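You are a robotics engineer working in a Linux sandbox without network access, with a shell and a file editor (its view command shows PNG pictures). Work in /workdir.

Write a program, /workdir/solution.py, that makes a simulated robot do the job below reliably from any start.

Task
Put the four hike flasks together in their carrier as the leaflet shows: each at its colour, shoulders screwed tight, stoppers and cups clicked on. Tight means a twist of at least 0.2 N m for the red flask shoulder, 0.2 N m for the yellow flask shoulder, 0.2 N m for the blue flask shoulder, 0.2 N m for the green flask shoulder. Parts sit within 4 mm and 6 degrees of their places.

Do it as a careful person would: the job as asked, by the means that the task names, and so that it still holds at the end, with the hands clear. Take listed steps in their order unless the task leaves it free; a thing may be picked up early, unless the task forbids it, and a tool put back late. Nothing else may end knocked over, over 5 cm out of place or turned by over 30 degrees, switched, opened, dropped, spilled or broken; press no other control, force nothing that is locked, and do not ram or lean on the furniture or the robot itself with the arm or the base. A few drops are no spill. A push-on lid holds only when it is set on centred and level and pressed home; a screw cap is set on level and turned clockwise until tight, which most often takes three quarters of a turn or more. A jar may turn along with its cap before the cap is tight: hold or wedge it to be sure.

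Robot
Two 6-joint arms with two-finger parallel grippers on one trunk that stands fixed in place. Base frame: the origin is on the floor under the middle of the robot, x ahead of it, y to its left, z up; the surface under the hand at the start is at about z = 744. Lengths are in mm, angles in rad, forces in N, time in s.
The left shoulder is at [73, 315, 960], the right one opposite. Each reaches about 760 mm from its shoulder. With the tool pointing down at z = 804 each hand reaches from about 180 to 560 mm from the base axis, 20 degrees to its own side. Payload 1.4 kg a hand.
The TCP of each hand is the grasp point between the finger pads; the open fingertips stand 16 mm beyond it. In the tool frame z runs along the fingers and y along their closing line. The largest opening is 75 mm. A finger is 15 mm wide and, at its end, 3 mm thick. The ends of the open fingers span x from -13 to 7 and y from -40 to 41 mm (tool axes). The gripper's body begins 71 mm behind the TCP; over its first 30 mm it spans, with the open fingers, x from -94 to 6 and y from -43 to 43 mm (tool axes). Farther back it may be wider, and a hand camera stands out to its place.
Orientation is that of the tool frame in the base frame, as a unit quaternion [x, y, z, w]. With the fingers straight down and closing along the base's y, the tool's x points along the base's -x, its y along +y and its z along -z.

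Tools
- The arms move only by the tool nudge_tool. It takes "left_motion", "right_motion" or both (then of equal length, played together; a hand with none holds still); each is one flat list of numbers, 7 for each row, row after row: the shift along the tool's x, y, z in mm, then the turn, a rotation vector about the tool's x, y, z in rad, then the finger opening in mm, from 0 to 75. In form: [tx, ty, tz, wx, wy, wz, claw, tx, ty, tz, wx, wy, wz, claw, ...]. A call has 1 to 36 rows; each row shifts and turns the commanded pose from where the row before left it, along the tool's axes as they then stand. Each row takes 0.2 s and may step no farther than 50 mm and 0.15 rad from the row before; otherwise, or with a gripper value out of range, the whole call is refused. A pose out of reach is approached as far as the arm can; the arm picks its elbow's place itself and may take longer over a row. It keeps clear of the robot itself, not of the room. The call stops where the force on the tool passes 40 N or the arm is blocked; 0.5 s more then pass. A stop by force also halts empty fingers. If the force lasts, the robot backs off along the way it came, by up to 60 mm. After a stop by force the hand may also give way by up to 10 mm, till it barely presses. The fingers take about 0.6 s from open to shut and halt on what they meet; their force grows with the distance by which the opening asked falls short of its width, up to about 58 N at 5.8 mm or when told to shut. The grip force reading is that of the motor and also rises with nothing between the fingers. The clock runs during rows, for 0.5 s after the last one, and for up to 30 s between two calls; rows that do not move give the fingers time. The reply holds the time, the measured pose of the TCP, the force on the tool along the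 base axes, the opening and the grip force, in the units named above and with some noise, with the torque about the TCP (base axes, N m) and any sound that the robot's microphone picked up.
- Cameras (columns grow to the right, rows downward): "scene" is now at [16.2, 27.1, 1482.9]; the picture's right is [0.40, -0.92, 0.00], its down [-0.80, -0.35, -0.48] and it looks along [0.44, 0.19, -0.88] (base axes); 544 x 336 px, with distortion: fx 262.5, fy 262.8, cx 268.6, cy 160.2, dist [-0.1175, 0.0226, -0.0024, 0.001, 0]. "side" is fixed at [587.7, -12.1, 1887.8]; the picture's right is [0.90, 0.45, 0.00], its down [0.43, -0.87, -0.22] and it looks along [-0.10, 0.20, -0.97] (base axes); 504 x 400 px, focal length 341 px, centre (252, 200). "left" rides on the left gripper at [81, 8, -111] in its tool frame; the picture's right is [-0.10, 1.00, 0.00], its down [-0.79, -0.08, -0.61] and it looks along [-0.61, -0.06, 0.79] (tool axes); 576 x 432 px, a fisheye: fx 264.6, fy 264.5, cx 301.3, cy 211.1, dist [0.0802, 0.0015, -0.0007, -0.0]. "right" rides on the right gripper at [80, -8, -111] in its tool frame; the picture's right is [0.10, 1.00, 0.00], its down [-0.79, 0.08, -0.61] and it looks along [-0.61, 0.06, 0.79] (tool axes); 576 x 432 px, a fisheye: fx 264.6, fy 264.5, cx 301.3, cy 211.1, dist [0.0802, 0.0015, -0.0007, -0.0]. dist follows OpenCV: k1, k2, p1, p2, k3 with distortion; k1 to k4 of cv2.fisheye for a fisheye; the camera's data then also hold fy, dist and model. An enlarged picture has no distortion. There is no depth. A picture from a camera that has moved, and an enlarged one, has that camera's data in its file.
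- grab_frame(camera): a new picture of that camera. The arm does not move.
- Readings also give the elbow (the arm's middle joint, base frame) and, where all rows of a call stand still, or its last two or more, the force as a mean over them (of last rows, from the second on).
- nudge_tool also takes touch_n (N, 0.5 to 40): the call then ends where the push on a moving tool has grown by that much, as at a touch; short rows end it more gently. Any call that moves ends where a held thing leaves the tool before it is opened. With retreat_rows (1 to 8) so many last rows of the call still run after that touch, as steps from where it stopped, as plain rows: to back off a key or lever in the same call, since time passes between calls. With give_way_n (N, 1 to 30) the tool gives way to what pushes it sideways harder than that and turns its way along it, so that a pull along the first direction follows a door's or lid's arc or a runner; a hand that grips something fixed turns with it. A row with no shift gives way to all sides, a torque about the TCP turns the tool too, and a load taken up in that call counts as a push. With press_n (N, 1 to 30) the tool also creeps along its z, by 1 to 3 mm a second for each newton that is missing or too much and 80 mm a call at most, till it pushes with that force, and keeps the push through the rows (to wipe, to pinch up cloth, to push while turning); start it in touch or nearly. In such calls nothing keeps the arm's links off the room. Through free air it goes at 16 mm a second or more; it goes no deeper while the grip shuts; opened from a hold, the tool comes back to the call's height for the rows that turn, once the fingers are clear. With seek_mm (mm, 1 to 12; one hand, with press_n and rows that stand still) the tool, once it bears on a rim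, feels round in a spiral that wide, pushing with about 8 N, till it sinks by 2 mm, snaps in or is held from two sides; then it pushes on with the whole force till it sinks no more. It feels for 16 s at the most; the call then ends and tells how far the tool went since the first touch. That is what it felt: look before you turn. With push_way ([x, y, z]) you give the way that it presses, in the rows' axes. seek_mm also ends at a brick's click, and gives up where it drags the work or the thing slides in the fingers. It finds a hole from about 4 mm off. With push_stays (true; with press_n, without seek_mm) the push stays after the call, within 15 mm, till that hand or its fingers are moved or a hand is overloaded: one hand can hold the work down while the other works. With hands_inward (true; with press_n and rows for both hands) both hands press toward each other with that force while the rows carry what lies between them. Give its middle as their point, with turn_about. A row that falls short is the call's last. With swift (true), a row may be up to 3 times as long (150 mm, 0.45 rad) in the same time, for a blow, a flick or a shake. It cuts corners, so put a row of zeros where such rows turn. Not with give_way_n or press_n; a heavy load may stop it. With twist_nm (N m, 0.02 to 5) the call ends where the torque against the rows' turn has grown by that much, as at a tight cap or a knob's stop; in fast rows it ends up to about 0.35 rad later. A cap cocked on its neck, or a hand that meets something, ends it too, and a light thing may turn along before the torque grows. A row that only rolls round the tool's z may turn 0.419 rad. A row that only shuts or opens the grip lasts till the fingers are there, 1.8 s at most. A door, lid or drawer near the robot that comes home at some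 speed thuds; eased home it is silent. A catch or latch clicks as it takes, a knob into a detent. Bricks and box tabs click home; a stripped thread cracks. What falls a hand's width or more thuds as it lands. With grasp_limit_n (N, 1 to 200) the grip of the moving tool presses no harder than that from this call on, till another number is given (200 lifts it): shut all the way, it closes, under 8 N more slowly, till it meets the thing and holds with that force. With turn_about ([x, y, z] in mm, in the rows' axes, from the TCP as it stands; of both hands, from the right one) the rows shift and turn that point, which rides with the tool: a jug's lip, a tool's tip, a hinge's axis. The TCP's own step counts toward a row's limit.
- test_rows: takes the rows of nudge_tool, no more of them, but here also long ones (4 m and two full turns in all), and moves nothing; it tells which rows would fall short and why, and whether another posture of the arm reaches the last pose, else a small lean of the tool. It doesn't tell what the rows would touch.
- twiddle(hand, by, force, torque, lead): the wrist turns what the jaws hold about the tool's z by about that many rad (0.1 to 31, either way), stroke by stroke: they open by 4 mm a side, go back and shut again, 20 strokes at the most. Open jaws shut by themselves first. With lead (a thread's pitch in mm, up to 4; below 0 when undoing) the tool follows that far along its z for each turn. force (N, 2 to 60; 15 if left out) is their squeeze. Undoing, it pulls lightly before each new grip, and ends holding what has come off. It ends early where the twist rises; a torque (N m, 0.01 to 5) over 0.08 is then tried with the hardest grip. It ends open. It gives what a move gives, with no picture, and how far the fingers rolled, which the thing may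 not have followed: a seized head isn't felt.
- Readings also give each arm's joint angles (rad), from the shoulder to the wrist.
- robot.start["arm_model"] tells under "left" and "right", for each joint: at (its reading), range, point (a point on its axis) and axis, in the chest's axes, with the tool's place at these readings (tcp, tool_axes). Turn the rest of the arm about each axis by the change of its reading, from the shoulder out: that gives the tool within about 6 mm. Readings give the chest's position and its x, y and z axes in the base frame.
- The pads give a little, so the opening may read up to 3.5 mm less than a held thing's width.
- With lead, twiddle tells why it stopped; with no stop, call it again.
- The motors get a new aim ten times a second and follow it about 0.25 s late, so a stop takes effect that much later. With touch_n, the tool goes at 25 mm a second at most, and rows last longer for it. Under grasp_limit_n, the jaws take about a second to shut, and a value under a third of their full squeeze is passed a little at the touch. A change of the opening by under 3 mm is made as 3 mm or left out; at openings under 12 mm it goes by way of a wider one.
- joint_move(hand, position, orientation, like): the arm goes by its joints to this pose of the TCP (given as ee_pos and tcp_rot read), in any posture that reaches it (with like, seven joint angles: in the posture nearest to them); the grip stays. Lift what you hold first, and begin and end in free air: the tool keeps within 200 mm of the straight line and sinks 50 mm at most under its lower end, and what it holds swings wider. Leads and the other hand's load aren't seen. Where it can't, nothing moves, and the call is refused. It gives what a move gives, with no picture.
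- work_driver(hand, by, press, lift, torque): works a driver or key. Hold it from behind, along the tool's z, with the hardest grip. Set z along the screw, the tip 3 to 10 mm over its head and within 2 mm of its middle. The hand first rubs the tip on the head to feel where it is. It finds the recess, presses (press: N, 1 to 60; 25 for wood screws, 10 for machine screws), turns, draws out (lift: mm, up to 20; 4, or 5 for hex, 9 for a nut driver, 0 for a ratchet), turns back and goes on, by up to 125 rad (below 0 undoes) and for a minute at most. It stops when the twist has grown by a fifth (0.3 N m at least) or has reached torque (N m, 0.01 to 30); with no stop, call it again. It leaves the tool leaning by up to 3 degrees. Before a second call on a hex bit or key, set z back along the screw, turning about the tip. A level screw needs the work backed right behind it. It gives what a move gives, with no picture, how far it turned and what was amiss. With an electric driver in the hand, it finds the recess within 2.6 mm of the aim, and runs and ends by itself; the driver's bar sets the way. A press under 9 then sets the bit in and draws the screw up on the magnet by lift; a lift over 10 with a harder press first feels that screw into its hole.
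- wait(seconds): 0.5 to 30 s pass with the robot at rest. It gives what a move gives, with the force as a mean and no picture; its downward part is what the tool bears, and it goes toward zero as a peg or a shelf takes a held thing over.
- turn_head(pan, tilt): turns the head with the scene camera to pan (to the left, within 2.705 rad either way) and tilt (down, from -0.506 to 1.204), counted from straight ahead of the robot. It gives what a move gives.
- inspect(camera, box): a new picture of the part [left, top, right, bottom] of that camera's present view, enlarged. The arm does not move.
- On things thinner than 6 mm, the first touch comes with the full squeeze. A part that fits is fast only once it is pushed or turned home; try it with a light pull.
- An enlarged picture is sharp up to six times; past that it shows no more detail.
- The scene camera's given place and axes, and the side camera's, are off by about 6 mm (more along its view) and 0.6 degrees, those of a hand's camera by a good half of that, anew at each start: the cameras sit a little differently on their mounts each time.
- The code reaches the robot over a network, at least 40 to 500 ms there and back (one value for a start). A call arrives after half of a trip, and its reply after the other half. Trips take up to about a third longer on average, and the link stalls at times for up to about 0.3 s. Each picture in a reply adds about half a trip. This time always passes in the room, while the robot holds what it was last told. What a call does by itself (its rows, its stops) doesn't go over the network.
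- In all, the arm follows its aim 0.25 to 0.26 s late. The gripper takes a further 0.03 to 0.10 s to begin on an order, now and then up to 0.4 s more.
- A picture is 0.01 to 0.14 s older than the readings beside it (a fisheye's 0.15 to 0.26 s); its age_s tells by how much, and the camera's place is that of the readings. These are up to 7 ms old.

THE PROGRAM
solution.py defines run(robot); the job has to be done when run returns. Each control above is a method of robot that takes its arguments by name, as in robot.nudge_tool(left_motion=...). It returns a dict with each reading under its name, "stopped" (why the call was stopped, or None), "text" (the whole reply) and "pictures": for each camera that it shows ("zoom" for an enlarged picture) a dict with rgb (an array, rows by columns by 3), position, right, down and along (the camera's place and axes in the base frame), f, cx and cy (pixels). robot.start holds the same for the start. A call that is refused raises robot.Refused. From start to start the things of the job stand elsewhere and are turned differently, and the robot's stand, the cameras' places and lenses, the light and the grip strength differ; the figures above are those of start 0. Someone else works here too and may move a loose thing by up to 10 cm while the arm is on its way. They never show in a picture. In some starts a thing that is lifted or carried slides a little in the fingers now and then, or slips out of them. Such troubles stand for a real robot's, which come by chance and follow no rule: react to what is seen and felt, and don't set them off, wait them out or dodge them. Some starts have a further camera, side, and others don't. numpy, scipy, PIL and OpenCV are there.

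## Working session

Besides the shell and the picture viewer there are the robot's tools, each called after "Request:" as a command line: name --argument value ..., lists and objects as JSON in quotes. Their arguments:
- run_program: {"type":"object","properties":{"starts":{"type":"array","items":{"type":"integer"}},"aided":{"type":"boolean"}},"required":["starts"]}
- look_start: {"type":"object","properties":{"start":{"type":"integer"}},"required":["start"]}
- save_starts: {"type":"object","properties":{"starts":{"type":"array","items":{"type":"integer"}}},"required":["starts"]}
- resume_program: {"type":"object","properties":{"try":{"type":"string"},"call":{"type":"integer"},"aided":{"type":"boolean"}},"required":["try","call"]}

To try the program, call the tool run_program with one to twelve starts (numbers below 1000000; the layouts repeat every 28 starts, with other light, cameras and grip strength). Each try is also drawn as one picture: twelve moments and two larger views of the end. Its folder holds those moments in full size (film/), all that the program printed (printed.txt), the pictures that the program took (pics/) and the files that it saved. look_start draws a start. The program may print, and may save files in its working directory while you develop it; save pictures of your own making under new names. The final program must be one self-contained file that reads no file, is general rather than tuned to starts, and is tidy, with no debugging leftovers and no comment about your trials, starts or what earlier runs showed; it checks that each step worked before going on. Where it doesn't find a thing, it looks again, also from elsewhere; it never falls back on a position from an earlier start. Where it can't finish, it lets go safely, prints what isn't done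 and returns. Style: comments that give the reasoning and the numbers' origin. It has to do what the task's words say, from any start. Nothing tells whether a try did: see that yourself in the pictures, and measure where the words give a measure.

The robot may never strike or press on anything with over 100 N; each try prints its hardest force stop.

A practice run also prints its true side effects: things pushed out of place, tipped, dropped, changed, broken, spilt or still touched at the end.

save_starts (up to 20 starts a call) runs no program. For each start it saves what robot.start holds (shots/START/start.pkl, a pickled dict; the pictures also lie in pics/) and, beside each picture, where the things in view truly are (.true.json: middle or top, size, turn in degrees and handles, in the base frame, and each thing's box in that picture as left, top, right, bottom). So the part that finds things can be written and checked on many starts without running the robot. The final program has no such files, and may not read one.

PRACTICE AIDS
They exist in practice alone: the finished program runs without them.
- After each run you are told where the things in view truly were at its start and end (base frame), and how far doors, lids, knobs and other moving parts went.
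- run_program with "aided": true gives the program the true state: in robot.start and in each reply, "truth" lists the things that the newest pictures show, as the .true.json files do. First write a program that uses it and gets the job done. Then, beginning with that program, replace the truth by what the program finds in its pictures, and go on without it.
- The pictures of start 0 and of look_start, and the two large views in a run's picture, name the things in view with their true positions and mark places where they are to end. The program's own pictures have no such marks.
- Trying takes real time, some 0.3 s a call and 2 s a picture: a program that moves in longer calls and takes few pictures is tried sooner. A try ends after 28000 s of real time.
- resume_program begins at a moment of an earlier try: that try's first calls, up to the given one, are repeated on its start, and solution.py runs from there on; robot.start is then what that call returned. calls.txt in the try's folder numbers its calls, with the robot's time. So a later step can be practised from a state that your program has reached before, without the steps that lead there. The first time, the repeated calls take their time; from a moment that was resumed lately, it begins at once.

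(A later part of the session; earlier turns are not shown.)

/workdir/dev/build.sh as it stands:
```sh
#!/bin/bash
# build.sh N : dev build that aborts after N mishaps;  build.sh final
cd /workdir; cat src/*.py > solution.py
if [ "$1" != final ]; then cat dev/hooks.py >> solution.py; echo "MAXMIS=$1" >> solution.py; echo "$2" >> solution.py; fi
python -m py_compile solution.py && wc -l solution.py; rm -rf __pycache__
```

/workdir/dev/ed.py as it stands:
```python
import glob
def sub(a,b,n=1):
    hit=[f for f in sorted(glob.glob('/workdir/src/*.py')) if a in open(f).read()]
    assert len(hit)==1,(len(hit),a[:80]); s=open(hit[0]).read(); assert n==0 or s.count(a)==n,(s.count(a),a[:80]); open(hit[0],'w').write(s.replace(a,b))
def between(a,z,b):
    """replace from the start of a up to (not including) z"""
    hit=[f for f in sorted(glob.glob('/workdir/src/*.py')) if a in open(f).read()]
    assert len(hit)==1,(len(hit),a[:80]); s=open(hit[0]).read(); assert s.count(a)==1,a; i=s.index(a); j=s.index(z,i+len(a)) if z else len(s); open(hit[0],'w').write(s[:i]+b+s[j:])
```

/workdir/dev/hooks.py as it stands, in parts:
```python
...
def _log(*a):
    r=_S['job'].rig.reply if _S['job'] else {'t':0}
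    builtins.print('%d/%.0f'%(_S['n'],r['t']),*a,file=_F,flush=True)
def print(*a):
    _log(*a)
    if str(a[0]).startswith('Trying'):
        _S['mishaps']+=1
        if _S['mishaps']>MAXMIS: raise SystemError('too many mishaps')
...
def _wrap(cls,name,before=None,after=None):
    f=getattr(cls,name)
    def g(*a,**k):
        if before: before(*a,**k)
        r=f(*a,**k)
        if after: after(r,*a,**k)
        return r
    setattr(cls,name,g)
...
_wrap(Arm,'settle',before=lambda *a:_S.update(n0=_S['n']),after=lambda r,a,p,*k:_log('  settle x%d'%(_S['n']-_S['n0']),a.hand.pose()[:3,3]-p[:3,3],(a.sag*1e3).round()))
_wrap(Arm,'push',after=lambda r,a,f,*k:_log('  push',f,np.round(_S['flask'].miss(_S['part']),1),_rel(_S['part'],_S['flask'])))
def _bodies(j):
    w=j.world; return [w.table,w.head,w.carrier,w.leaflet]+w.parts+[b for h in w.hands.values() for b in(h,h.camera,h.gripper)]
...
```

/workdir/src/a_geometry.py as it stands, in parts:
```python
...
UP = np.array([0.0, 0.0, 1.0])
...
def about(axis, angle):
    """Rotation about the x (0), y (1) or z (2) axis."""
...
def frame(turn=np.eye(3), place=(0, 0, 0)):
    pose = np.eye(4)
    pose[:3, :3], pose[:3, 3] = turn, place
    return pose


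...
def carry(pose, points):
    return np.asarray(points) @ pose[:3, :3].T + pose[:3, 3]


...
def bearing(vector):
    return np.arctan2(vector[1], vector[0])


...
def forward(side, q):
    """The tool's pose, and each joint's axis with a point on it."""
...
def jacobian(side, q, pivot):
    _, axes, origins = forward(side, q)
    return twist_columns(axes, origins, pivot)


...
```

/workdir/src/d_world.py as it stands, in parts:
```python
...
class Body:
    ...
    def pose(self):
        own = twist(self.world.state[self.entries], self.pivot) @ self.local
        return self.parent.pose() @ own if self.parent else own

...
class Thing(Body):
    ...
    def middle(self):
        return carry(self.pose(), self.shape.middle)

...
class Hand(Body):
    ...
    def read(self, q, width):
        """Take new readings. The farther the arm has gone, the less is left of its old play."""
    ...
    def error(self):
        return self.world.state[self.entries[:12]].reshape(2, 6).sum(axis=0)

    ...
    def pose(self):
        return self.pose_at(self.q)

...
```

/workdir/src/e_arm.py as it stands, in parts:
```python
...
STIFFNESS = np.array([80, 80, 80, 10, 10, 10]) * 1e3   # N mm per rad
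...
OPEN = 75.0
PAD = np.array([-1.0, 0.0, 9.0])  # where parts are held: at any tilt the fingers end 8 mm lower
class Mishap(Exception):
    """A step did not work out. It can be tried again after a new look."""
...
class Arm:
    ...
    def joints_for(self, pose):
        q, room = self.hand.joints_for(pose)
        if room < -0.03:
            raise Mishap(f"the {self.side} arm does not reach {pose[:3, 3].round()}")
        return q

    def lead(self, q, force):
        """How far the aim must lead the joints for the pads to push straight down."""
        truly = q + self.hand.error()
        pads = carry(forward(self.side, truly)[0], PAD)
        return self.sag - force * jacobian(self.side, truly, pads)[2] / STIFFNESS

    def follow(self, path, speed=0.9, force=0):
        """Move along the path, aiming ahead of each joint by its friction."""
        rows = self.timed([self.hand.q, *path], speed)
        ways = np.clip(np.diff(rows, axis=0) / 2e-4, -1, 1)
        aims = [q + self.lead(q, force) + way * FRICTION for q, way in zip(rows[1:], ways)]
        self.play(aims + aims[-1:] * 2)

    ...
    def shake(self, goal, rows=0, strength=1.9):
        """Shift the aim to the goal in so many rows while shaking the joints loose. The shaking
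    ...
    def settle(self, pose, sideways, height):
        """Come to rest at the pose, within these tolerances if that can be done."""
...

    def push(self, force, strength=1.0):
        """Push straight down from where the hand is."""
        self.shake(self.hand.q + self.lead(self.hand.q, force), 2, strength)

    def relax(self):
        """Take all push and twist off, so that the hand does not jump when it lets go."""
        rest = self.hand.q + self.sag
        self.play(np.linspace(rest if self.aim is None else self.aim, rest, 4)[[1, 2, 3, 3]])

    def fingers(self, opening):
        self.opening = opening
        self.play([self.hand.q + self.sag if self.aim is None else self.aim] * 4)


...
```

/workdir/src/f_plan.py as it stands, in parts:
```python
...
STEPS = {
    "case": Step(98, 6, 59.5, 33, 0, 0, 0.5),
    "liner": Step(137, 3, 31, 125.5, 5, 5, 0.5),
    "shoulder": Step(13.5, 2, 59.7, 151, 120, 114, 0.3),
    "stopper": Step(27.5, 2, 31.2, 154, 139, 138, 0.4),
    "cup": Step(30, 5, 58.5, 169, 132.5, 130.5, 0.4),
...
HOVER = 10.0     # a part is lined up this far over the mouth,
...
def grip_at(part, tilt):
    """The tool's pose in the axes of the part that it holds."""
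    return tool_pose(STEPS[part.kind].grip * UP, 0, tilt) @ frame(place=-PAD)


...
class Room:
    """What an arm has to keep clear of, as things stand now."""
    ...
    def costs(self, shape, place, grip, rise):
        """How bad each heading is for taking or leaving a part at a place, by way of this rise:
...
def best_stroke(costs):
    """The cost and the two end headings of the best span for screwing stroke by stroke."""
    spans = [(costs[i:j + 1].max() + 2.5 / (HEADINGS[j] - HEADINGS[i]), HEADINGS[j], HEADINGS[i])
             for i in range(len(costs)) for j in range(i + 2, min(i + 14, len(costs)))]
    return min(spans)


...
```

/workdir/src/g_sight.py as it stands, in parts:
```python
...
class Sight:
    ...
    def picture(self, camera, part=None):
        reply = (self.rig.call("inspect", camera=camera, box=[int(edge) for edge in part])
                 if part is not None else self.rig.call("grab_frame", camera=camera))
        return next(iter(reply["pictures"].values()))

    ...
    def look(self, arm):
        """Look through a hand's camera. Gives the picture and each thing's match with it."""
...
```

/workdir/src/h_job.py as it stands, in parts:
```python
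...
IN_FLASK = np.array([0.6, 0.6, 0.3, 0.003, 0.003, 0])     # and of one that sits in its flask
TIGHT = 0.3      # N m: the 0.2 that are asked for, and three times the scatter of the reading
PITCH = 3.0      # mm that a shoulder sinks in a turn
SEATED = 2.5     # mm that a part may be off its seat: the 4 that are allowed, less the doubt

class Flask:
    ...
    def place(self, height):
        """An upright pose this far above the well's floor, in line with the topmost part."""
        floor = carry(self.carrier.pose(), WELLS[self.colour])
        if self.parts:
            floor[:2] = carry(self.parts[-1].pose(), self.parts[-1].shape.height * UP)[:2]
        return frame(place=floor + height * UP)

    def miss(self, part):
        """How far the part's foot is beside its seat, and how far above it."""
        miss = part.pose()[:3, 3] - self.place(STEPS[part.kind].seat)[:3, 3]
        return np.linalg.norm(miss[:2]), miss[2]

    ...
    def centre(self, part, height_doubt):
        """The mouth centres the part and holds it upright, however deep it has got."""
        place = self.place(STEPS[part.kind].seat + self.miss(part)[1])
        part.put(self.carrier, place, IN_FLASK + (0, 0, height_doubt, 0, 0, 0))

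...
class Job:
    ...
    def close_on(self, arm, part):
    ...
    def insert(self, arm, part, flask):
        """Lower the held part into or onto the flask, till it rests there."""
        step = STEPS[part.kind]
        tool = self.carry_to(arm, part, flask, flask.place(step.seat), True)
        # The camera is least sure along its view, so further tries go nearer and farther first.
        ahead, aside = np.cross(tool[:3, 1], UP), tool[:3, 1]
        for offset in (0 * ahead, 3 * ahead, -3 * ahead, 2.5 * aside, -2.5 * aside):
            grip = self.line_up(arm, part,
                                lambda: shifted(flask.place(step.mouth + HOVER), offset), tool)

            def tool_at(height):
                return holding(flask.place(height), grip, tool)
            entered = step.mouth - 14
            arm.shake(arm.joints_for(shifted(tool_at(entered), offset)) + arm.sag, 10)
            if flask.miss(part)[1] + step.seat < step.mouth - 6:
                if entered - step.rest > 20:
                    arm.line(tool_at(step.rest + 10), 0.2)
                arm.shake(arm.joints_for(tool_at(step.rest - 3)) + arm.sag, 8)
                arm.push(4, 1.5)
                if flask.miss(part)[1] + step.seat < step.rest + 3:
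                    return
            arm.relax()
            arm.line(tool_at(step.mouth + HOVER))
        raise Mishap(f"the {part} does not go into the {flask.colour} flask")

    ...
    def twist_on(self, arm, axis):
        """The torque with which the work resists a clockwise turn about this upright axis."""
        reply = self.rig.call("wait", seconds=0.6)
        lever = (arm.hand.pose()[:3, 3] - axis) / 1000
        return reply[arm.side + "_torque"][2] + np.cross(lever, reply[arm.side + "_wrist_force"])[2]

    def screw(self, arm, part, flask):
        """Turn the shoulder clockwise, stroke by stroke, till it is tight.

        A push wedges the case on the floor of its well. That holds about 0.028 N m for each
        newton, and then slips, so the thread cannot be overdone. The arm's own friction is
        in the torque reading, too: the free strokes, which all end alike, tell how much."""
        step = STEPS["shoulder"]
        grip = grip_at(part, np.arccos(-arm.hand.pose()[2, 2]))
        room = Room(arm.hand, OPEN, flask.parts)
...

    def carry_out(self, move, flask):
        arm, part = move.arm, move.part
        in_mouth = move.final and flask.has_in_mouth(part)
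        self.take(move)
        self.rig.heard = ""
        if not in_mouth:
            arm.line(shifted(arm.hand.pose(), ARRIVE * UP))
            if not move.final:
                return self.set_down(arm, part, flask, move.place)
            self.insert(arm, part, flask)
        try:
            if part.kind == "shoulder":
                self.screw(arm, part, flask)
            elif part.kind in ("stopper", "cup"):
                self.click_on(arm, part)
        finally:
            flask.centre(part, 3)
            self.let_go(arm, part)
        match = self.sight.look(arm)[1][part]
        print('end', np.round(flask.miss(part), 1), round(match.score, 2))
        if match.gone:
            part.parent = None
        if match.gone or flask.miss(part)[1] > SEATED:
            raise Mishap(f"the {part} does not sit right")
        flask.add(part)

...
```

```bash
cd /workdir; for s in 7 5 10 12; do echo == $s; grep -E "Trying|TRUE MOVE|TEXT" runs/025_start$s/log.txt | cut -c1-150|head -8; grep " end " runs/025_start$s/log.txt | cut -d' ' -f3- | tr '\n' ';'; done; awk '/MOVE red shoulder/{f=1} f' runs/025_start7/log.txt | cut -c1-170 | head -70
```

```text
== 7
391/1027 Trying again, as the red shoulder does not get tight.
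510/1359 Trying again, as the red shoulder does not get tight.
629/1690 Trying again, as the red shoulder does not get tight.
[ 0.3 -1.9] 0.86;[ 0.1 -0.4] 0.9;[ 0.2 -0.1] 0.78;[ 0.1 -0.2] 0.91;[ 0.6 -1.8] 0.94;[ 0.6 -1.5] 0.74;[ 0.6 -1.4] 0.77;[ 0.5 -1. ] 0.71;== 5
332/839   TRUE MOVE (9, 'red flask shoulder') [540.0, 188.0, 884.0] -> [541.0, 192.0, 884.0] 0
443/1142 Trying again, as the red shoulder does not get tight.
583/1514 Trying again, as the red shoulder does not get tight.
726/1896 Trying again, as the red shoulder does not get tight.
[0.4 0.9] 0.86;[ 0.1 -1.1] 0.93;[0.3 0.3] 0.87;[ 0.4 -2.1] 0.92;[ 0.1 -3.9] 0.7;[ 0.6 -2.5] 0.52;[ 0.9 -1.4] 0.71;[ 0.6 -0.6] 0.75;== 10
472/1170 Trying again, as the red shoulder does not get tight.
662/1649 Trying again, as the red shoulder does not get tight.
845/2102 Trying again, as the red shoulder does not get tight.
[0.4 1.3] 0.87;[0.4 0.6] 0.86;[ 0.3 -1.2] 0.93;[ 0.1 -0.5] 0.86;[ 0.3 -0.9] 0.92;[ 0.4 -0.8] 0.92;[ 0.4 -1.1] 0.86;[ 1.2 -2.7] 0.74;== 12
134/324   TRUE MOVE (7, 'green flask case') [747.0, 523.0, 804.0] -> [749.0, 518.0, 804.0] 0
454/1155 Trying again, as the red shoulder does not get tight.
594/1524 Trying again, as the red shoulder does not get tight.
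733/1888 Trying again, as the red shoulder does not get tight.
[ 0.2 -0.7] 0.91;[ 0.2 -0.5] 0.84;[ 0.3 -0.7] 0.91;[0.2 0.1] 0.86;[ 0.5 -2.2] 0.84;[ 0.6 -3.3] 0.75;[ 0.5 -0.7] 0.85;[ 0.4 -1.5] 0.85;257/651 MOVE red shoulder -> red left tilt 0.2 cost 5.4 real 701
260/658   look 8/10 red shoulder est[227. 448. 756.] err[0.6 1.7 1.4] tilt 0.0/0
262/666   settle x2 [0.9 0.5 0.7] [-1. -2. -6. -1.  1.  0.]
264/672   settle x1 [0.2 0.4 0.5] [-3. -0. -6. -1. -0. -0.]
265/672   look 2/5 stopper:0.11GONE red shoulder est[226. 447. 756.] err[0.1 1.4 1.5] tilt 0.0/0
266/675   closed 58.2 pad in part [ 1.  -0.4 12.9] red shoulder est[226. 448. 756.] err[0.3 1.2 1.5] tilt 0.1/0
270/682   look 13/15 red shoulder:0.74 stopper:0.17GONE red shoulder est[467. 333. 953.] err[ 1.9 -0.1  0.1] tilt 2.2/2
272/688   settle x1 [-0.2 -0.6 -3.9] [-2. -8. -8.  2. -1.  1.]
273/688   look 13/14 red shoulder:0.74 stopper:0.12GONE red shoulder est[468. 336. 921.] err[1.1 0.8 0.9] tilt 0.3/0
273/688   lined TRUE rel well [ -0.5   0.3 158. ] tilt 0
276/704   push 4 [2.6 4.4] TRUE rel well [ -1.5  -0.7 119. ] tilt 0
276/704   inserted [2.6 4.4] TRUE rel well [ -1.5  -0.7 119. ] tilt 0
279/711 stroke 1.3 0.07 0 9 [4.1 3. ]
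283/721   look 8/9 red shoulder est[468. 336. 881.] err[2.1 2.2 0.8] tilt 0.0/0
284/725   settle x1 [ 0.3 -0.1  1.6] [-0. -4. -9.  3.  0.  1.]
285/727   closed 58.9 pad in part [ 0.6  0.4 15.1] red shoulder est[468. 336. 881.] err[ 2.5  0.8 -0.1] tilt 0.1/0
288/736 stroke 3.6 0.1 0.03 9 [3.8 1.2]
292/746   look 8/9 red shoulder est[468. 336. 880.] err[2.2 2.2 1.1] tilt 0.0/0
293/751   settle x1 [-0.2 -1.4  0.4] [ 3. -3. -9.  2.  2.  2.]
294/752   closed 58.9 pad in part [-0.5 -0.3 13.9] red shoulder est[469. 335. 880.] err[2.7 1.5 1.1] tilt 0.1/0
297/762 stroke 5.8 0.05 -0.03 9 [ 3.7 -0.1]
301/772   look 9/9 red shoulder est[468. 336. 879.] err[2.1 2.1 0.9] tilt 0.0/0
303/780   settle x2 [-0.6  1.2 -0.4] [-2. -5. -5.  2. -1. -0.]
304/781   closed 58.9 pad in part [ 0.3  0.2 13. ] red shoulder est[468. 337. 879.] err[ 2.8 -0.1 -0.1] tilt 0.2/1
307/791 stroke 8.1 0.1 0.03 9 [ 3.6 -1.5]
311/801   look 9/9 red shoulder est[468. 336. 878.] err[2.1 2.3 1.2] tilt 0.0/0
312/805   settle x1 [ 1.3 -0.5  1.6] [-1. -3. -2.  3. -1. -0.]
313/807   closed 58.2 pad in part [-0.  -0.  15.1] red shoulder est[469. 336. 878.] err[2.5 0.7 1.1] tilt 0.1/0
316/816 stroke 10.4 0.11 0.02 9 [ 3.7 -2. ]
320/827   look 9/10 red shoulder est[467. 336. 878.] err[1.5 1.7 1.6] tilt 0.0/0
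321/831   settle x1 [-0.2 -0.3  0.8] [ 0. -3. -1. -0. -0. -1.]
322/832   closed 58.6 pad in part [-1.  -0.6 14.3] red shoulder est[467. 336. 878.] err[2.4 1.3 0.6] tilt 0.1/1
325/842 stroke 12.7 0.2 0.1 9 [ 2.2 -3. ]
329/852   look 9/10 red shoulder est[467. 335. 875.] err[-0.1  1.2  0.1] tilt 0.1/0
331/860   settle x2 [ 0.2  0.1 -1.3] [-2. -8. -2.  1. -1. -1.]
332/861   closed 59.2 pad in part [ 0.1  0.  12.2] red shoulder est[467. 336. 875.] err[ 1.7 -0.1 -0.9] tilt 0.3/1
335/871 stroke 14.9 0.19 0.09 9 [ 1.9 -4.1]
339/881   look 9/9 red shoulder est[467. 336. 875.] err[ 0.6  1.7 -0.3] tilt 0.1/0
340/885   settle x1 [-0.2  0.8  1.7] [-3. -5. -1. -2.  0. -2.]
341/887   closed 58.9 pad in part [-0.  -0.  15.3] red shoulder est[467. 336. 875.] err[ 1.6  0.9 -1.1] tilt 0.1/1
344/896 stroke 17.2 0.18 0.08 9 [ 1.7 -4.3]
348/907   look 9/9 red shoulder est[467. 335. 875.] err[-0.3  1.4 -0.1] tilt 0.1/0
349/911   settle x1 [ 1.4 -0.9  1.9] [ 1. -3.  4. -3.  2. -2.]
350/912   closed 58.2 pad in part [ 0.6  0.3 15.4] red shoulder est[467. 334. 875.] err[ 0.5  0.1 -0.1] tilt 0.1/0
353/922 stroke 19.5 0.24 0.14 14 [ 2.4 -4.9]
357/932   look 9/10 red shoulder est[467. 335. 875.] err[ 0.2  1.4 -0.1] tilt 0.1/0
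358/936   settle x1 [-0.4  0.1  0.3] [-0. -4.  6. -8.  1. -2.]
359/938   closed 58.6 pad in part [-0.6 -0.3 13.8] red shoulder est[467. 336. 875.] err[ 1.4 -0.2 -1.1] tilt 0.3/1
362/948 stroke 21.7 0.25 0.15 19 [ 2.5 -5.7]
366/958   look 9/10 red shoulder est[467. 335. 875.] err[ 0.1  2.3 -0.3] tilt 0.1/0
367/962   settle x1 [ 0.7  0.1 -0.4] [-0. -4.  5. -4.  1. -3.]
368/964   closed 58.9 pad in part [ 0.3  0.2 13.1] red shoulder est[467. 335. 875.] err[ 1.5 -0.2 -0.3] tilt 0.2/1
371/973 stroke 24.0 0.29 0.19 24 [ 2.8 -6.1]
375/983   look 9/10 red shoulder est[467. 336. 875.] err[ 0.2  2.6 -0.3] tilt 0.1/0
378/994   settle x3 [0.7 0.7 0.8] [-2. -5.  6. -6.  0. -3.]
379/996   closed 58.9 pad in part [ 0.4  0.2 14.3] red shoulder est[467. 336. 875.] err[ 1.4  0.8 -0.2] tilt 0.1/1
382/1006 stroke 26.3 0.3 0.2 24 [ 2.5 -6.6]
386/1016   look 9/10 red shoulder est[467. 336. 875.] err[0.3 1.6 0.1] tilt 0.1/0
387/1020   settle x1 [-1.8 -0.8 -1.2] [-0. -5.  0. -5.  1. -6.]
388/1021   closed 58.2 pad in part [-2.3 -1.3 12.3] red shoulder est[467. 336. 875.] err[ 1.3  0.7 -0. ] tilt 0.0/1
391/1027 Trying again, as the red shoulder does not get tight.
394/1032 MOVE red shoulder -> red left tilt 0.3 cost 5.0 real 1174
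397/1037   look 6/7 red shoulder est[469. 334. 873.] err[ 1.9 -0.2 -1.7] tilt 0.1/0
398/1041   settle x1 [ 0.8 -0.4  0.1] [-1. -4.  0. -2. -1. -1.]
401/1050   settle x2 [ 0.3 -0.2 -0.5] [ 1. -7. -6.  2. -2. -2.]
402/1050   look 9/10 red shoulder est[469. 336. 874.] err[ 1.8  1.9 -1. ] tilt 0.1/0
403/1055   settle x1 [0.2 0.4 0.4] [ 0. -6. -7.  4. -3. -1.]
404/1056   closed 58.9 pad in part [ 0.2  0.4 13.9] red shoulder est[469. 336. 874.] err[ 0.7  2.  -0.9] tilt 0.1/0
408/1068 stroke 2.8 0.16 0 9 [ 1.2 -2.1]
412/1078   look 7/9 red shoulder est[467. 335. 875.] err[ 0.2  0.9 -0. ] tilt 0.1/0
```

```bash
cd /workdir && cat > dev/yaw.py <<'E'
import pickle,sys,re,numpy as np
for run in sys.argv[1:]:
    S=pickle.load(open(run+'/snap.pkl','rb')); L=[l.split() for l in open(run+'/log.txt') if ' stroke ' in l]
    print(run); out=[]
    for l in L:
        n=int(l[0].split('/')[0]); s=next((s for s in S if s['n']>n),None)
        if not s: break
        T={t['name']:t for t in s['truth']}; a,b=T['red flask shoulder'],T['red flask case']
        out.append('%s T%s F%s rel%d case%d z%d'%(l[2],l[3],l[5],(a['yaw']-b['yaw'])%360,b['yaw'],a['centre'][2]-b['centre'][2]))
    for i in range(0,min(len(out),24),4): print(' | '.join(out[i:i+4]))
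E
python dev/yaw.py runs/025_start*; python - <<'E'
import pickle
S=pickle.load(open('/workdir/runs/025_start7/snap.pkl','rb'))
print(S[-1]['truth'][9], S[-1]['truth'][0])
E
```

```text
runs/025_start10
0.8 T0.14 F9 rel333 case-46 z76 | 2.4 T0.15 F9 rel245 case-48 z76 | 3.9 T0.17 F9 rel157 case-49 z75 | 5.5 T0.14 F9 rel67 case-49 z74
7.1 T0.2 F9 rel339 case-51 z73 | 8.6 T0.13 F9 rel251 case-52 z73 | 10.2 T0.17 F9 rel164 case-55 z72 | 11.8 T0.17 F9 rel75 case-56 z71
13.3 T0.2 F9 rel31 case-101 z71 | 14.9 T0.19 F9 rel29 case171 z71 | 16.5 T0.25 F9 rel29 case82 z71 | 18.1 T0.25 F14 rel24 case-2 z71
19.6 T0.31 F19 rel15 case-82 z71 | 21.2 T0.17 F24 rel16 case-171 z71 | 22.8 T0.28 F24 rel16 case101 z71 | 24.3 T0.3 F24 rel16 case12 z71
25.9 T0.18 F24 rel16 case-76 z71 | 1.2 T0.22 F9 rel16 case-145 z71 | 2.8 T0.19 F9 rel16 case125 z71 | 4.4 T0.23 F9 rel15 case37 z71
5.9 T0.22 F9 rel16 case-53 z71 | 7.5 T0.24 F9 rel16 case-142 z71 | 9.1 T0.21 F9 rel16 case129 z71 | 10.6 T0.24 F9 rel16 case39 z71
runs/025_start12
1.0 T0.12 F9 rel243 case-28 z76 | 3.1 T0.15 F9 rel127 case-31 z75 | 5.2 T0.18 F9 rel10 case-34 z74 | 7.3 T0.16 F9 rel251 case-35 z73
9.4 T0.14 F9 rel134 case-39 z72 | 11.5 T0.15 F9 rel16 case-41 z71 | 13.6 T0.15 F9 rel317 case-102 z71 | 15.7 T0.2 F9 rel310 case147 z70
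17.8 T0.19 F9 rel311 case27 z70 | 19.9 T0.19 F14 rel305 case-87 z70 | 22.0 T0.27 F19 rel301 case159 z70 | 24.1 T0.27 F24 rel301 case44 z70
26.2 T0.25 F24 rel302 case-74 z70 | 0.5 T0.19 F9 rel301 case-103 z70 | 2.6 T0.12 F9 rel301 case137 z70 | 4.7 T0.19 F9 rel301 case18 z70
6.8 T0.22 F9 rel301 case-101 z70 | 8.9 T0.22 F9 rel302 case139 z70 | 11.0 T0.19 F9 rel301 case20 z70 | 13.1 T0.26 F9 rel301 case-99 z70
15.2 T0.23 F9 rel301 case142 z70 | 17.3 T0.23 F9 rel302 case23 z70 | 19.4 T0.18 F14 rel301 case-95 z70 | 21.5 T0.25 F19 rel302 case146 z70
runs/025_start5
1.0 T0.14 F9 rel279 case-62 z77 | 3.1 T0.16 F9 rel160 case-63 z76 | 5.1 T0.17 F9 rel43 case-65 z75 | 7.2 T0.11 F9 rel284 case-66 z74
9.3 T0.11 F9 rel165 case-67 z73 | 11.4 T0.08 F9 rel47 case-69 z72 | 13.5 T0.22 F9 rel341 case-122 z71 | 15.6 T0.2 F9 rel339 case121 z71
17.7 T0.15 F9 rel340 case2 z71 | 19.8 T0.17 F14 rel330 case-107 z71 | 21.9 T0.22 F19 rel329 case135 z71 | 24.0 T0.18 F24 rel329 case17 z71
26.1 T0.24 F24 rel329 case-101 z71 | 1.6 T0.25 F9 rel329 case170 z71 | 3.7 T0.16 F9 rel330 case50 z71 | 5.8 T0.18 F9 rel329 case-69 z71
7.9 T0.2 F9 rel330 case172 z71 | 10.0 T0.24 F9 rel330 case53 z71 | 12.0 T0.23 F9 rel329 case-65 z71 | 14.1 T0.23 F9 rel330 case175 z71
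16.2 T0.23 F9 rel329 case57 z71 | 18.3 T0.21 F9 rel329 case-62 z71 | 20.4 T0.17 F14 rel330 case178 z71 | 22.5 T0.17 F19 rel329 case61 z71
runs/025_start7
1.3 T0.07 F9 rel260 case-145 z76 | 3.6 T0.1 F9 rel132 case-147 z75 | 5.8 T0.05 F9 rel4 case-149 z74 | 8.1 T0.1 F9 rel240 case-155 z73
10.4 T0.11 F9 rel112 case-157 z72 | 12.7 T0.2 F9 rel348 case-162 z71 | 14.9 T0.19 F9 rel347 case69 z71 | 17.2 T0.18 F9 rel344 case-57 z71
19.5 T0.24 F14 rel333 case-175 z71 | 21.7 T0.25 F19 rel333 case56 z71 | 24.0 T0.29 F24 rel333 case-72 z71 | 26.3 T0.3 F24 rel334 case159 z71
2.8 T0.16 F9 rel333 case0 z71 | 5.1 T0.16 F9 rel334 case-130 z71 | 7.3 T0.15 F9 rel333 case101 z71 | 9.6 T0.19 F9 rel333 case-28 z71
11.9 T0.2 F9 rel333 case-157 z71 | 14.1 T0.21 F9 rel334 case73 z71 | 16.4 T0.2 F9 rel333 case-55 z71 | 18.7 T0.24 F14 rel333 case177 z71
20.9 T0.17 F19 rel333 case48 z71 | 23.2 T0.25 F24 rel333 case-80 z71 | 25.5 T0.24 F24 rel333 case151 z71 | 2.6 T0.18 F9 rel334 case2 z71
{'name': 'red flask shoulder', 'centre': [468.0, 335.0, 875.0], 'size': [60.0, 60.0, 40.0], 'yaw': 124.0, 'tilt': 0, 'foot_top_z': [855.0, 895.0]} {'name': 'flask carrier', 'centre': [492.0, 217.0, 755.0], 'size': [330.0, 108.0, 40.0], 'yaw': -73.0, 'tilt': 0, 'foot_top_z': [735.0, 775.0]}
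```

```bash
cd /workdir && python - <<'E'
exec(open('dev/ed.py').read())
between('''    def lead(self, q, force):''','''    def follow''','''    def lead(self, q, force, torque=(0, 0, 0)):
        """How far the aim must lead the joints for the pads to push down, and twist, so hard."""
        truly = q + self.hand.error()
        pads = carry(forward(self.side, truly)[0], PAD)
        return self.sag + [0, 0, -force, *torque] @ jacobian(self.side, truly, pads) / STIFFNESS

''')
between('''    def push(self, force, strength=1.0):''','''    def relax''','''    def push(self, force, torque=(0, 0, 0), strength=1.0):
        """Push straight down from where the hand is, and twist."""
        self.shake(self.hand.q + self.lead(self.hand.q, force, torque), 2, strength)

''')
sub("arm.push(4, 1.5)","arm.push(4, strength=1.5)")
between('''    def screw(self, arm, part, flask):''','''    def carry_out''','''    def tighten(self, arm, part):
        """Twist till the shoulder stands still against it. True if it does.

        A case turns along at about 0.1 N m. But the hand also cants the flask, which wedges
        the case in its well: that holds a twist of about two thirds of the canting torque."""
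        for twist in (0, 0, *[TWIST] * 8):
            before = arm.hand.pose()[:3, 1]
            arm.push(3, CANT * np.cross(before, UP) - twist * UP)
            torque = self.twist_on(arm, part.middle())
            print('twist', round(torque, 2), round(np.cross(before, arm.hand.pose()[:3, 1])[2], 3))
            if torque > TIGHT:
                return True
        return False

    def screw(self, arm, part, flask):
        """Turn the shoulder clockwise, stroke by stroke, till it is tight."""
        step = STEPS["shoulder"]
        grip = grip_at(part, np.arccos(-arm.hand.pose()[2, 2]))
        room = Room(arm.hand, OPEN, flask.parts)
        _, first, last = best_stroke(room.costs(part.shape, flask.place(step.seat), grip, HOVER))

        def tool_at(heading):
            return flask.place(step.seat + flask.miss(part)[1]) @ frame(about(2, heading)) @ grip

        def swing(end, force):
            start = bearing(arm.hand.pose()[:3, 1] @ about(2, end + np.pi / 2)) + end
            arm.follow([arm.joints_for(tool_at(at)) for at in np.linspace(start, end, 13)[1:]],
                       force=force)
            return start - end

        def take_again(heading):
            arm.relax()
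            flask.centre(part, 1)
            arm.fingers(OPEN)
            swing(heading, 0)
            self.sight.look(arm)
            arm.settle(tool_at(heading), 2, step.leeway)
            self.close_on(arm, part)

        turned = swing(last, SCREW_PUSH)
        while turned < 2 * THREAD:
            if turned > THREAD:
                take_again((first + last) / 2)
                if self.tighten(arm, part):
                    return
            take_again(first)
            turned += swing(last, SCREW_PUSH)
            print('stroke', round(turned, 1), 0, 0, 0, np.round(flask.miss(part), 1))
        raise Mishap(f"the {part} does not get tight")

''')
between('''TIGHT = 0.3 ''','''SEATED =''','''TIGHT = 0.33     # N m: the 0.2 that are asked for, and three times the scatter of the reading
TWIST, CANT = 0.5, 0.8  # N m with which the hand turns and wedges a flask at last
THREAD = 13.3    # rad from setting a shoulder on to its stop: two turns, and 4 % for slip
SCREW_PUSH = 14  # N on a shoulder while it is turned
''')
s=open('dev/hooks.py').read()
s=s.replace("def _bodies(j):",'''def _tw(r,j,a,*k):
    j.sight.picture(a.side); T={t['name']:t for t in _S['truth']}; c=_S['flask'].colour
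    if c+' flask shoulder' in T:
        x,y,z=T[c+' flask shoulder'],T[c+' flask case'],T['flask carrier']; _log('   rel',(x['yaw']-y['yaw'])%360,'case',y['yaw'],y['tilt'],'carrier',z['centre'],z['yaw'],z['tilt'],j.rig.reply[a.side+'_wrist_force'],j.rig.reply[a.side+'_torque'])
def only(*cs): _wrap(Job,'__init__',after=lambda r,j,*a:setattr(j,'flasks',[f for f in j.flasks if f.colour in cs]))
def _bodies(j):''').replace("_wrap(Arm,'push',after=lambda r,a,f,*k:_log(","_wrap(Arm,'push',after=lambda r,a,f,*k,**kk:k or _log(")
open('dev/hooks.py','w').write(s)
E
dev/build.sh 2 "only('red'); _wrap(Job,'twist_on',after=_tw)"
```

```text
1851 solution.py
```

Request:
run_program --starts '[7,5,10,3,6,9]' --aided true

```text
start 7: the program ran to its end; ended at 290 s after 122 calls; force stops 0; side effects: none; picture: runs/026_start7/film.png
truly, at the start (base frame, mm): flask carrier middle [493.0, 217.0, 755.0], turned -73.0 degrees; red flask case middle [485.0, 675.0, 797.0], turned -114.0 degrees; flask liner middle [521.0, -142.0, 808.0], turned -121.0 degrees; yellow flask case middle [636.0, 503.0, 797.0], turned -18.0 degrees; flask liner middle [516.0, -8.0, 808.0], turned 175.0 degrees; blue flask case middle [231.0, 630.0, 797.0], turned 52.0 degrees; flask liner middle [612.0, -124.0, 808.0], turned 137.0 degrees; green flask case middle [337.0, 476.0, 797.0], turned -37.0 degrees; flask liner middle [422.0, -253.0, 808.0], turned -71.0 degrees; red flask shoulder middle [226.0, 446.0, 755.0], turned -164.0 degrees; flask stopper middle [321.0, 270.0, 750.0], turned -93.0 degrees; red flask cup middle [425.0, -171.0, 758.0], turned 1.0 degrees; yellow flask shoulder middle [336.0, 360.0, 755.0], turned 175.0 degrees; flask stopper middle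 [346.0, 197.0, 750.0], turned -102.0 degrees; yellow flask cup middle [233.0, 7.0, 758.0], turned -146.0 degrees; blue flask shoulder middle [189.0, 532.0, 755.0], turned -77.0 degrees
truly, at the end (base frame, mm): flask carrier middle [493.0, 217.0, 755.0], turned -73.0 degrees; red flask case middle [466.0, 334.0, 804.0], turned -143.0 degrees; flask liner middle [521.0, -142.0, 808.0], turned -121.0 degrees; yellow flask case middle [636.0, 503.0, 797.0], turned -18.0 degrees; flask liner middle [468.0, 334.0, 820.0], turned -141.0 degrees; blue flask case middle [231.0, 630.0, 797.0], turned 52.0 degrees; flask liner middle [612.0, -124.0, 808.0], turned 137.0 degrees; green flask case middle [337.0, 476.0, 797.0], turned -37.0 degrees; flask liner middle [422.0, -253.0, 808.0], turned -71.0 degrees; red flask shoulder middle [226.0, 446.0, 755.0], turned -164.0 degrees; flask stopper middle [321.0, 270.0, 750.0], turned -93.0 degrees; red flask cup middle [425.0, -171.0, 758.0], turned 1.0 degrees; yellow flask shoulder middle [336.0, 360.0, 755.0], turned 175.0 degrees; flask stopper middle [346.0, 197.0, 750.0], turned -102.0 degrees; yellow flask cup middle [233.0, 7.0, 758.0], turned -146.0 degrees; blue flask shoulder middle [189.0, 532.0, 755.0], turned -77.0 degrees
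too many mishaps
[2] mishaps 3 real 358

start 5: the program ran to its end; ended at 2615 s after 1203 calls; force stops 0; side effects: none; picture: runs/026_start5/film.png
truly, at the start (base frame, mm): flask carrier middle [587.0, 303.0, 759.0], turned 72.0 degrees; red flask case middle [470.0, 572.0, 801.0], turned -8.0 degrees; flask liner middle [516.0, -152.0, 812.0], turned 174.0 degrees; yellow flask case middle [614.0, 540.0, 801.0], turned -147.0 degrees; flask liner middle [477.0, 7.0, 812.0], turned -3.0 degrees; blue flask case middle [568.0, 652.0, 801.0], turned 88.0 degrees; flask liner middle [444.0, -76.0, 812.0], turned -176.0 degrees; green flask case middle [527.0, 790.0, 801.0], turned -39.0 degrees; flask liner middle [697.0, -3.0, 812.0], turned 15.0 degrees; red flask shoulder middle [356.0, 546.0, 759.0], turned -27.0 degrees; flask stopper middle [437.0, 368.0, 754.0], turned -90.0 degrees; red flask cup middle [388.0, -162.0, 762.0], turned -114.0 degrees; yellow flask shoulder middle [366.0, 314.0, 759.0], turned 102.0 degrees; flask stopper middle [434.0, 311.0, 754.0], turned -81.0 degrees; yellow flask cup middle [358.0, -5.0, 762.0], turned -57.0 degrees; blue flask shoulder middle [373.0, 679.0, 759.0], turned -126.0 degrees
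truly, at the end (base frame, mm): flask carrier middle [587.0, 303.0, 759.0], turned 72.0 degrees; red flask case middle [541.0, 192.0, 808.0], turned 5.0 degrees; flask liner middle [516.0, -152.0, 812.0], turned 174.0 degrees; yellow flask case middle [614.0, 540.0, 801.0], turned -147.0 degrees; flask liner middle [541.0, 192.0, 824.0], turned 88.0 degrees; blue flask case middle [568.0, 652.0, 801.0], turned 88.0 degrees; flask liner middle [444.0, -76.0, 812.0], turned -176.0 degrees; green flask case middle [527.0, 790.0, 801.0], turned -39.0 degrees; flask liner middle [697.0, -3.0, 812.0], turned 15.0 degrees; red flask shoulder middle [541.0, 192.0, 879.0], turned -28.0 degrees; flask stopper middle [437.0, 368.0, 754.0], turned -90.0 degrees; red flask cup middle [388.0, -162.0, 762.0], turned -114.0 degrees; yellow flask shoulder middle [366.0, 314.0, 759.0], turned 102.0 degrees; flask stopper middle [434.0, 311.0, 754.0], turned -81.0 degrees; yellow flask cup middle [358.0, -5.0, 762.0], turned -57.0 degrees; blue flask shoulder middle [373.0, 679.0, 759.0], turned -126.0 degrees
too many mishaps
[2] mishaps 3 real 3126

start 10: the program ran to its end; ended at 2683 s after 1216 calls; force stops 0; side effects: none; picture: runs/026_start10/film.png
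truly, at the start (base frame, mm): flask carrier middle [594.0, 191.0, 757.0], turned -92.0 degrees; red flask case middle [597.0, 504.0, 799.0], turned -19.0 degrees; flask liner middle [713.0, 172.0, 810.0], turned -113.0 degrees; yellow flask case middle [560.0, 631.0, 799.0], turned 144.0 degrees; flask liner middle [579.0, -226.0, 810.0], turned 169.0 degrees; blue flask case middle [718.0, 463.0, 799.0], turned 92.0 degrees; flask liner middle [660.0, -89.0, 810.0], turned 38.0 degrees; green flask case middle [422.0, 658.0, 799.0], turned -140.0 degrees; flask liner middle [420.0, -118.0, 810.0], turned 100.0 degrees; red flask shoulder middle [368.0, 479.0, 757.0], turned -1.0 degrees; flask stopper middle [482.0, 323.0, 752.0], turned -99.0 degrees; red flask cup middle [487.0, -257.0, 760.0], turned -16.0 degrees; yellow flask shoulder middle [411.0, 258.0, 757.0], turned -75.0 degrees; flask stopper middle [454.0, 105.0, 752.0], turned -98.0 degrees; yellow flask cup middle [323.0, -77.0, 760.0], turned 10.0 degrees; blue flask shoulder middle [484.0, 525.0, 757.0], turned -95.0 degrees
truly, at the end (base frame, mm): flask carrier middle [593.0, 191.0, 757.0], turned -92.0 degrees; red flask case middle [608.0, 310.0, 806.0], turned -36.0 degrees; flask liner middle [713.0, 172.0, 810.0], turned -113.0 degrees; yellow flask case middle [560.0, 631.0, 799.0], turned 144.0 degrees; flask liner middle [579.0, -226.0, 810.0], turned 169.0 degrees; blue flask case middle [718.0, 463.0, 799.0], turned 92.0 degrees; flask liner middle [660.0, -89.0, 810.0], turned 38.0 degrees; green flask case middle [422.0, 658.0, 799.0], turned -140.0 degrees; flask liner middle [608.0, 310.0, 822.0], turned 156.0 degrees; red flask shoulder middle [608.0, 310.0, 877.0], turned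 -20.0 degrees; flask stopper middle [482.0, 323.0, 752.0], turned -99.0 degrees; red flask cup middle [487.0, -257.0, 760.0], turned -16.0 degrees; yellow flask shoulder middle [411.0, 258.0, 757.0], turned -75.0 degrees; flask stopper middle [454.0, 105.0, 752.0], turned -98.0 degrees; yellow flask cup middle [323.0, -77.0, 760.0], turned 10.0 degrees; blue flask shoulder middle [484.0, 525.0, 757.0], turned -95.0 degrees
too many mishaps
[2] mishaps 3 real 2985

start 3: the program ran to its end; ended at 2258 s after 1030 calls; force stops 0; side effects: none; picture: runs/026_start3/film.png
truly, at the start (base frame, mm): flask carrier middle [477.0, 232.0, 760.0], turned -96.0 degrees; red flask case middle [462.0, 704.0, 802.0], turned -84.0 degrees; flask liner middle [596.0, 123.0, 813.0], turned -50.0 degrees; yellow flask case middle [606.0, 231.0, 802.0], turned -140.0 degrees; flask liner middle [517.0, -139.0, 813.0], turned -43.0 degrees; blue flask case middle [449.0, 574.0, 802.0], turned 100.0 degrees; flask liner middle [445.0, -41.0, 813.0], turned 139.0 degrees; green flask case middle [511.0, 452.0, 802.0], turned -122.0 degrees; flask liner middle [468.0, -243.0, 813.0], turned -54.0 degrees; red flask shoulder middle [354.0, 490.0, 760.0], turned -99.0 degrees; flask stopper middle [389.0, 333.0, 755.0], turned -89.0 degrees; red flask cup middle [295.0, -231.0, 763.0], turned 0.0 degrees; yellow flask shoulder middle [315.0, 302.0, 760.0], turned -166.0 degrees; flask stopper middle [307.0, 223.0, 755.0], turned -75.0 degrees; yellow flask cup middle [358.0, -88.0, 763.0], turned -93.0 degrees; blue flask shoulder middle [352.0, 588.0, 760.0], turned 4.0 degrees
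truly, at the end (base frame, mm): flask carrier middle [477.0, 232.0, 760.0], turned -96.0 degrees; red flask case middle [500.0, 349.0, 809.0], turned 173.0 degrees; flask liner middle [596.0, 123.0, 813.0], turned -50.0 degrees; yellow flask case middle [606.0, 231.0, 802.0], turned -140.0 degrees; flask liner middle [517.0, -139.0, 813.0], turned -43.0 degrees; blue flask case middle [449.0, 574.0, 802.0], turned 100.0 degrees; flask liner middle [500.0, 349.0, 825.0], turned 133.0 degrees; green flask case middle [511.0, 452.0, 802.0], turned -122.0 degrees; flask liner middle [468.0, -243.0, 813.0], turned -54.0 degrees; red flask shoulder middle [500.0, 349.0, 880.0], turned 168.0 degrees; flask stopper middle [389.0, 333.0, 755.0], turned -89.0 degrees; red flask cup middle [295.0, -231.0, 763.0], turned 0.0 degrees; yellow flask shoulder middle [315.0, 302.0, 760.0], turned -166.0 degrees; flask stopper middle [307.0, 223.0, 755.0], turned -75.0 degrees; yellow flask cup middle [358.0, -88.0, 763.0], turned -93.0 degrees; blue flask shoulder middle [352.0, 588.0, 760.0], turned 4.0 degrees
too many mishaps
[2] mishaps 3 real 2794

start 6: the program ran to its end; ended at 2200 s after 1016 calls; force stops 0; side effects: none; picture: runs/026_start6/film.png
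truly, at the start (base frame, mm): flask carrier middle [584.0, 264.0, 755.0], turned -90.0 degrees; red flask case middle [419.0, 478.0, 798.0], turned -66.0 degrees; flask liner middle [658.0, -65.0, 808.0], turned 76.0 degrees; yellow flask case middle [529.0, 529.0, 798.0], turned -1.0 degrees; flask liner middle [490.0, -57.0, 808.0], turned 123.0 degrees; blue flask case middle [652.0, 573.0, 798.0], turned 136.0 degrees; flask liner middle [584.0, -149.0, 808.0], turned -18.0 degrees; green flask case middle [417.0, 634.0, 798.0], turned 94.0 degrees; flask liner middle [432.0, -164.0, 808.0], turned 97.0 degrees; red flask shoulder middle [326.0, 528.0, 755.0], turned 18.0 degrees; flask stopper middle [475.0, 361.0, 750.0], turned -76.0 degrees; red flask cup middle [330.0, -126.0, 759.0], turned -107.0 degrees; yellow flask shoulder middle [360.0, 333.0, 755.0], turned 159.0 degrees; flask stopper middle [485.0, 286.0, 750.0], turned 10.0 degrees; yellow flask cup middle [448.0, 33.0, 759.0], turned -69.0 degrees; blue flask shoulder middle [273.0, 669.0, 755.0], turned 143.0 degrees
truly, at the end (base frame, mm): flask carrier middle [584.0, 264.0, 755.0], turned -90.0 degrees; red flask case middle [592.0, 383.0, 805.0], turned 174.0 degrees; flask liner middle [658.0, -65.0, 808.0], turned 76.0 degrees; yellow flask case middle [529.0, 529.0, 798.0], turned -1.0 degrees; flask liner middle [592.0, 384.0, 820.0], turned 62.0 degrees; blue flask case middle [652.0, 573.0, 798.0], turned 136.0 degrees; flask liner middle [584.0, -149.0, 808.0], turned -18.0 degrees; green flask case middle [417.0, 634.0, 798.0], turned 94.0 degrees; flask liner middle [432.0, -164.0, 808.0], turned 97.0 degrees; red flask shoulder middle [592.0, 383.0, 875.0], turned -137.0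 degrees; flask stopper middle [475.0, 361.0, 750.0], turned -76.0 degrees; red flask cup middle [330.0, -126.0, 759.0], turned -107.0 degrees; yellow flask shoulder middle [360.0, 333.0, 755.0], turned 159.0 degrees; flask stopper middle [485.0, 286.0, 750.0], turned 10.0 degrees; yellow flask cup middle [448.0, 33.0, 759.0], turned -69.0 degrees; blue flask shoulder middle [273.0, 669.0, 755.0], turned 143.0 degrees
too many mishaps
[2] mishaps 3 real 2560

start 9: the program ran to its end; ended at 2828 s after 1276 calls; force stops 0; side effects: none; picture: runs/026_start9/film.png
truly, at the start (base frame, mm): flask carrier middle [557.0, 277.0, 769.0], turned -87.0 degrees; red flask case middle [474.0, 515.0, 811.0], turned -17.0 degrees; flask liner middle [543.0, -13.0, 822.0], turned -114.0 degrees; yellow flask case middle [672.0, 317.0, 811.0], turned 98.0 degrees; flask liner middle [518.0, -193.0, 822.0], turned 14.0 degrees; blue flask case middle [602.0, 789.0, 811.0], turned -73.0 degrees; flask liner middle [595.0, -107.0, 822.0], turned 30.0 degrees; green flask case middle [658.0, 586.0, 811.0], turned 176.0 degrees; flask liner middle [697.0, -11.0, 822.0], turned -17.0 degrees; red flask shoulder middle [375.0, 554.0, 769.0], turned -103.0 degrees; flask stopper middle [437.0, 421.0, 764.0], turned -81.0 degrees; red flask cup middle [407.0, -104.0, 772.0], turned -101.0 degrees; yellow flask shoulder middle [331.0, 359.0, 769.0], turned 3.0 degrees; flask stopper middle [424.0, 347.0, 764.0], turned -94.0 degrees; yellow flask cup middle [421.0, -16.0, 772.0], turned -79.0 degrees; blue flask shoulder middle [314.0, 661.0, 769.0], turned -97.0 degrees
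truly, at the end (base frame, mm): flask carrier middle [557.0, 277.0, 769.0], turned -87.0 degrees; red flask case middle [562.0, 397.0, 818.0], turned 89.0 degrees; flask liner middle [562.0, 397.0, 834.0], turned 50.0 degrees; yellow flask case middle [672.0, 317.0, 811.0], turned 98.0 degrees; flask liner middle [518.0, -193.0, 822.0], turned 14.0 degrees; blue flask case middle [602.0, 789.0, 811.0], turned -73.0 degrees; flask liner middle [595.0, -107.0, 822.0], turned 30.0 degrees; green flask case middle [658.0, 586.0, 811.0], turned 176.0 degrees; flask liner middle [697.0, -11.0, 822.0], turned -17.0 degrees; red flask shoulder middle [562.0, 397.0, 889.0], turned -13.0 degrees; flask stopper middle [437.0, 421.0, 764.0], turned -81.0 degrees; red flask cup middle [407.0, -104.0, 772.0], turned -101.0 degrees; yellow flask shoulder middle [331.0, 359.0, 769.0], turned 3.0 degrees; flask stopper middle [424.0, 347.0, 764.0], turned -94.0 degrees; yellow flask cup middle [421.0, -16.0, 772.0], turned -79.0 degrees; blue flask shoulder middle [314.0, 661.0, 769.0], turned -97.0 degrees
too many mishaps
[2] mishaps 3 real 3475
```

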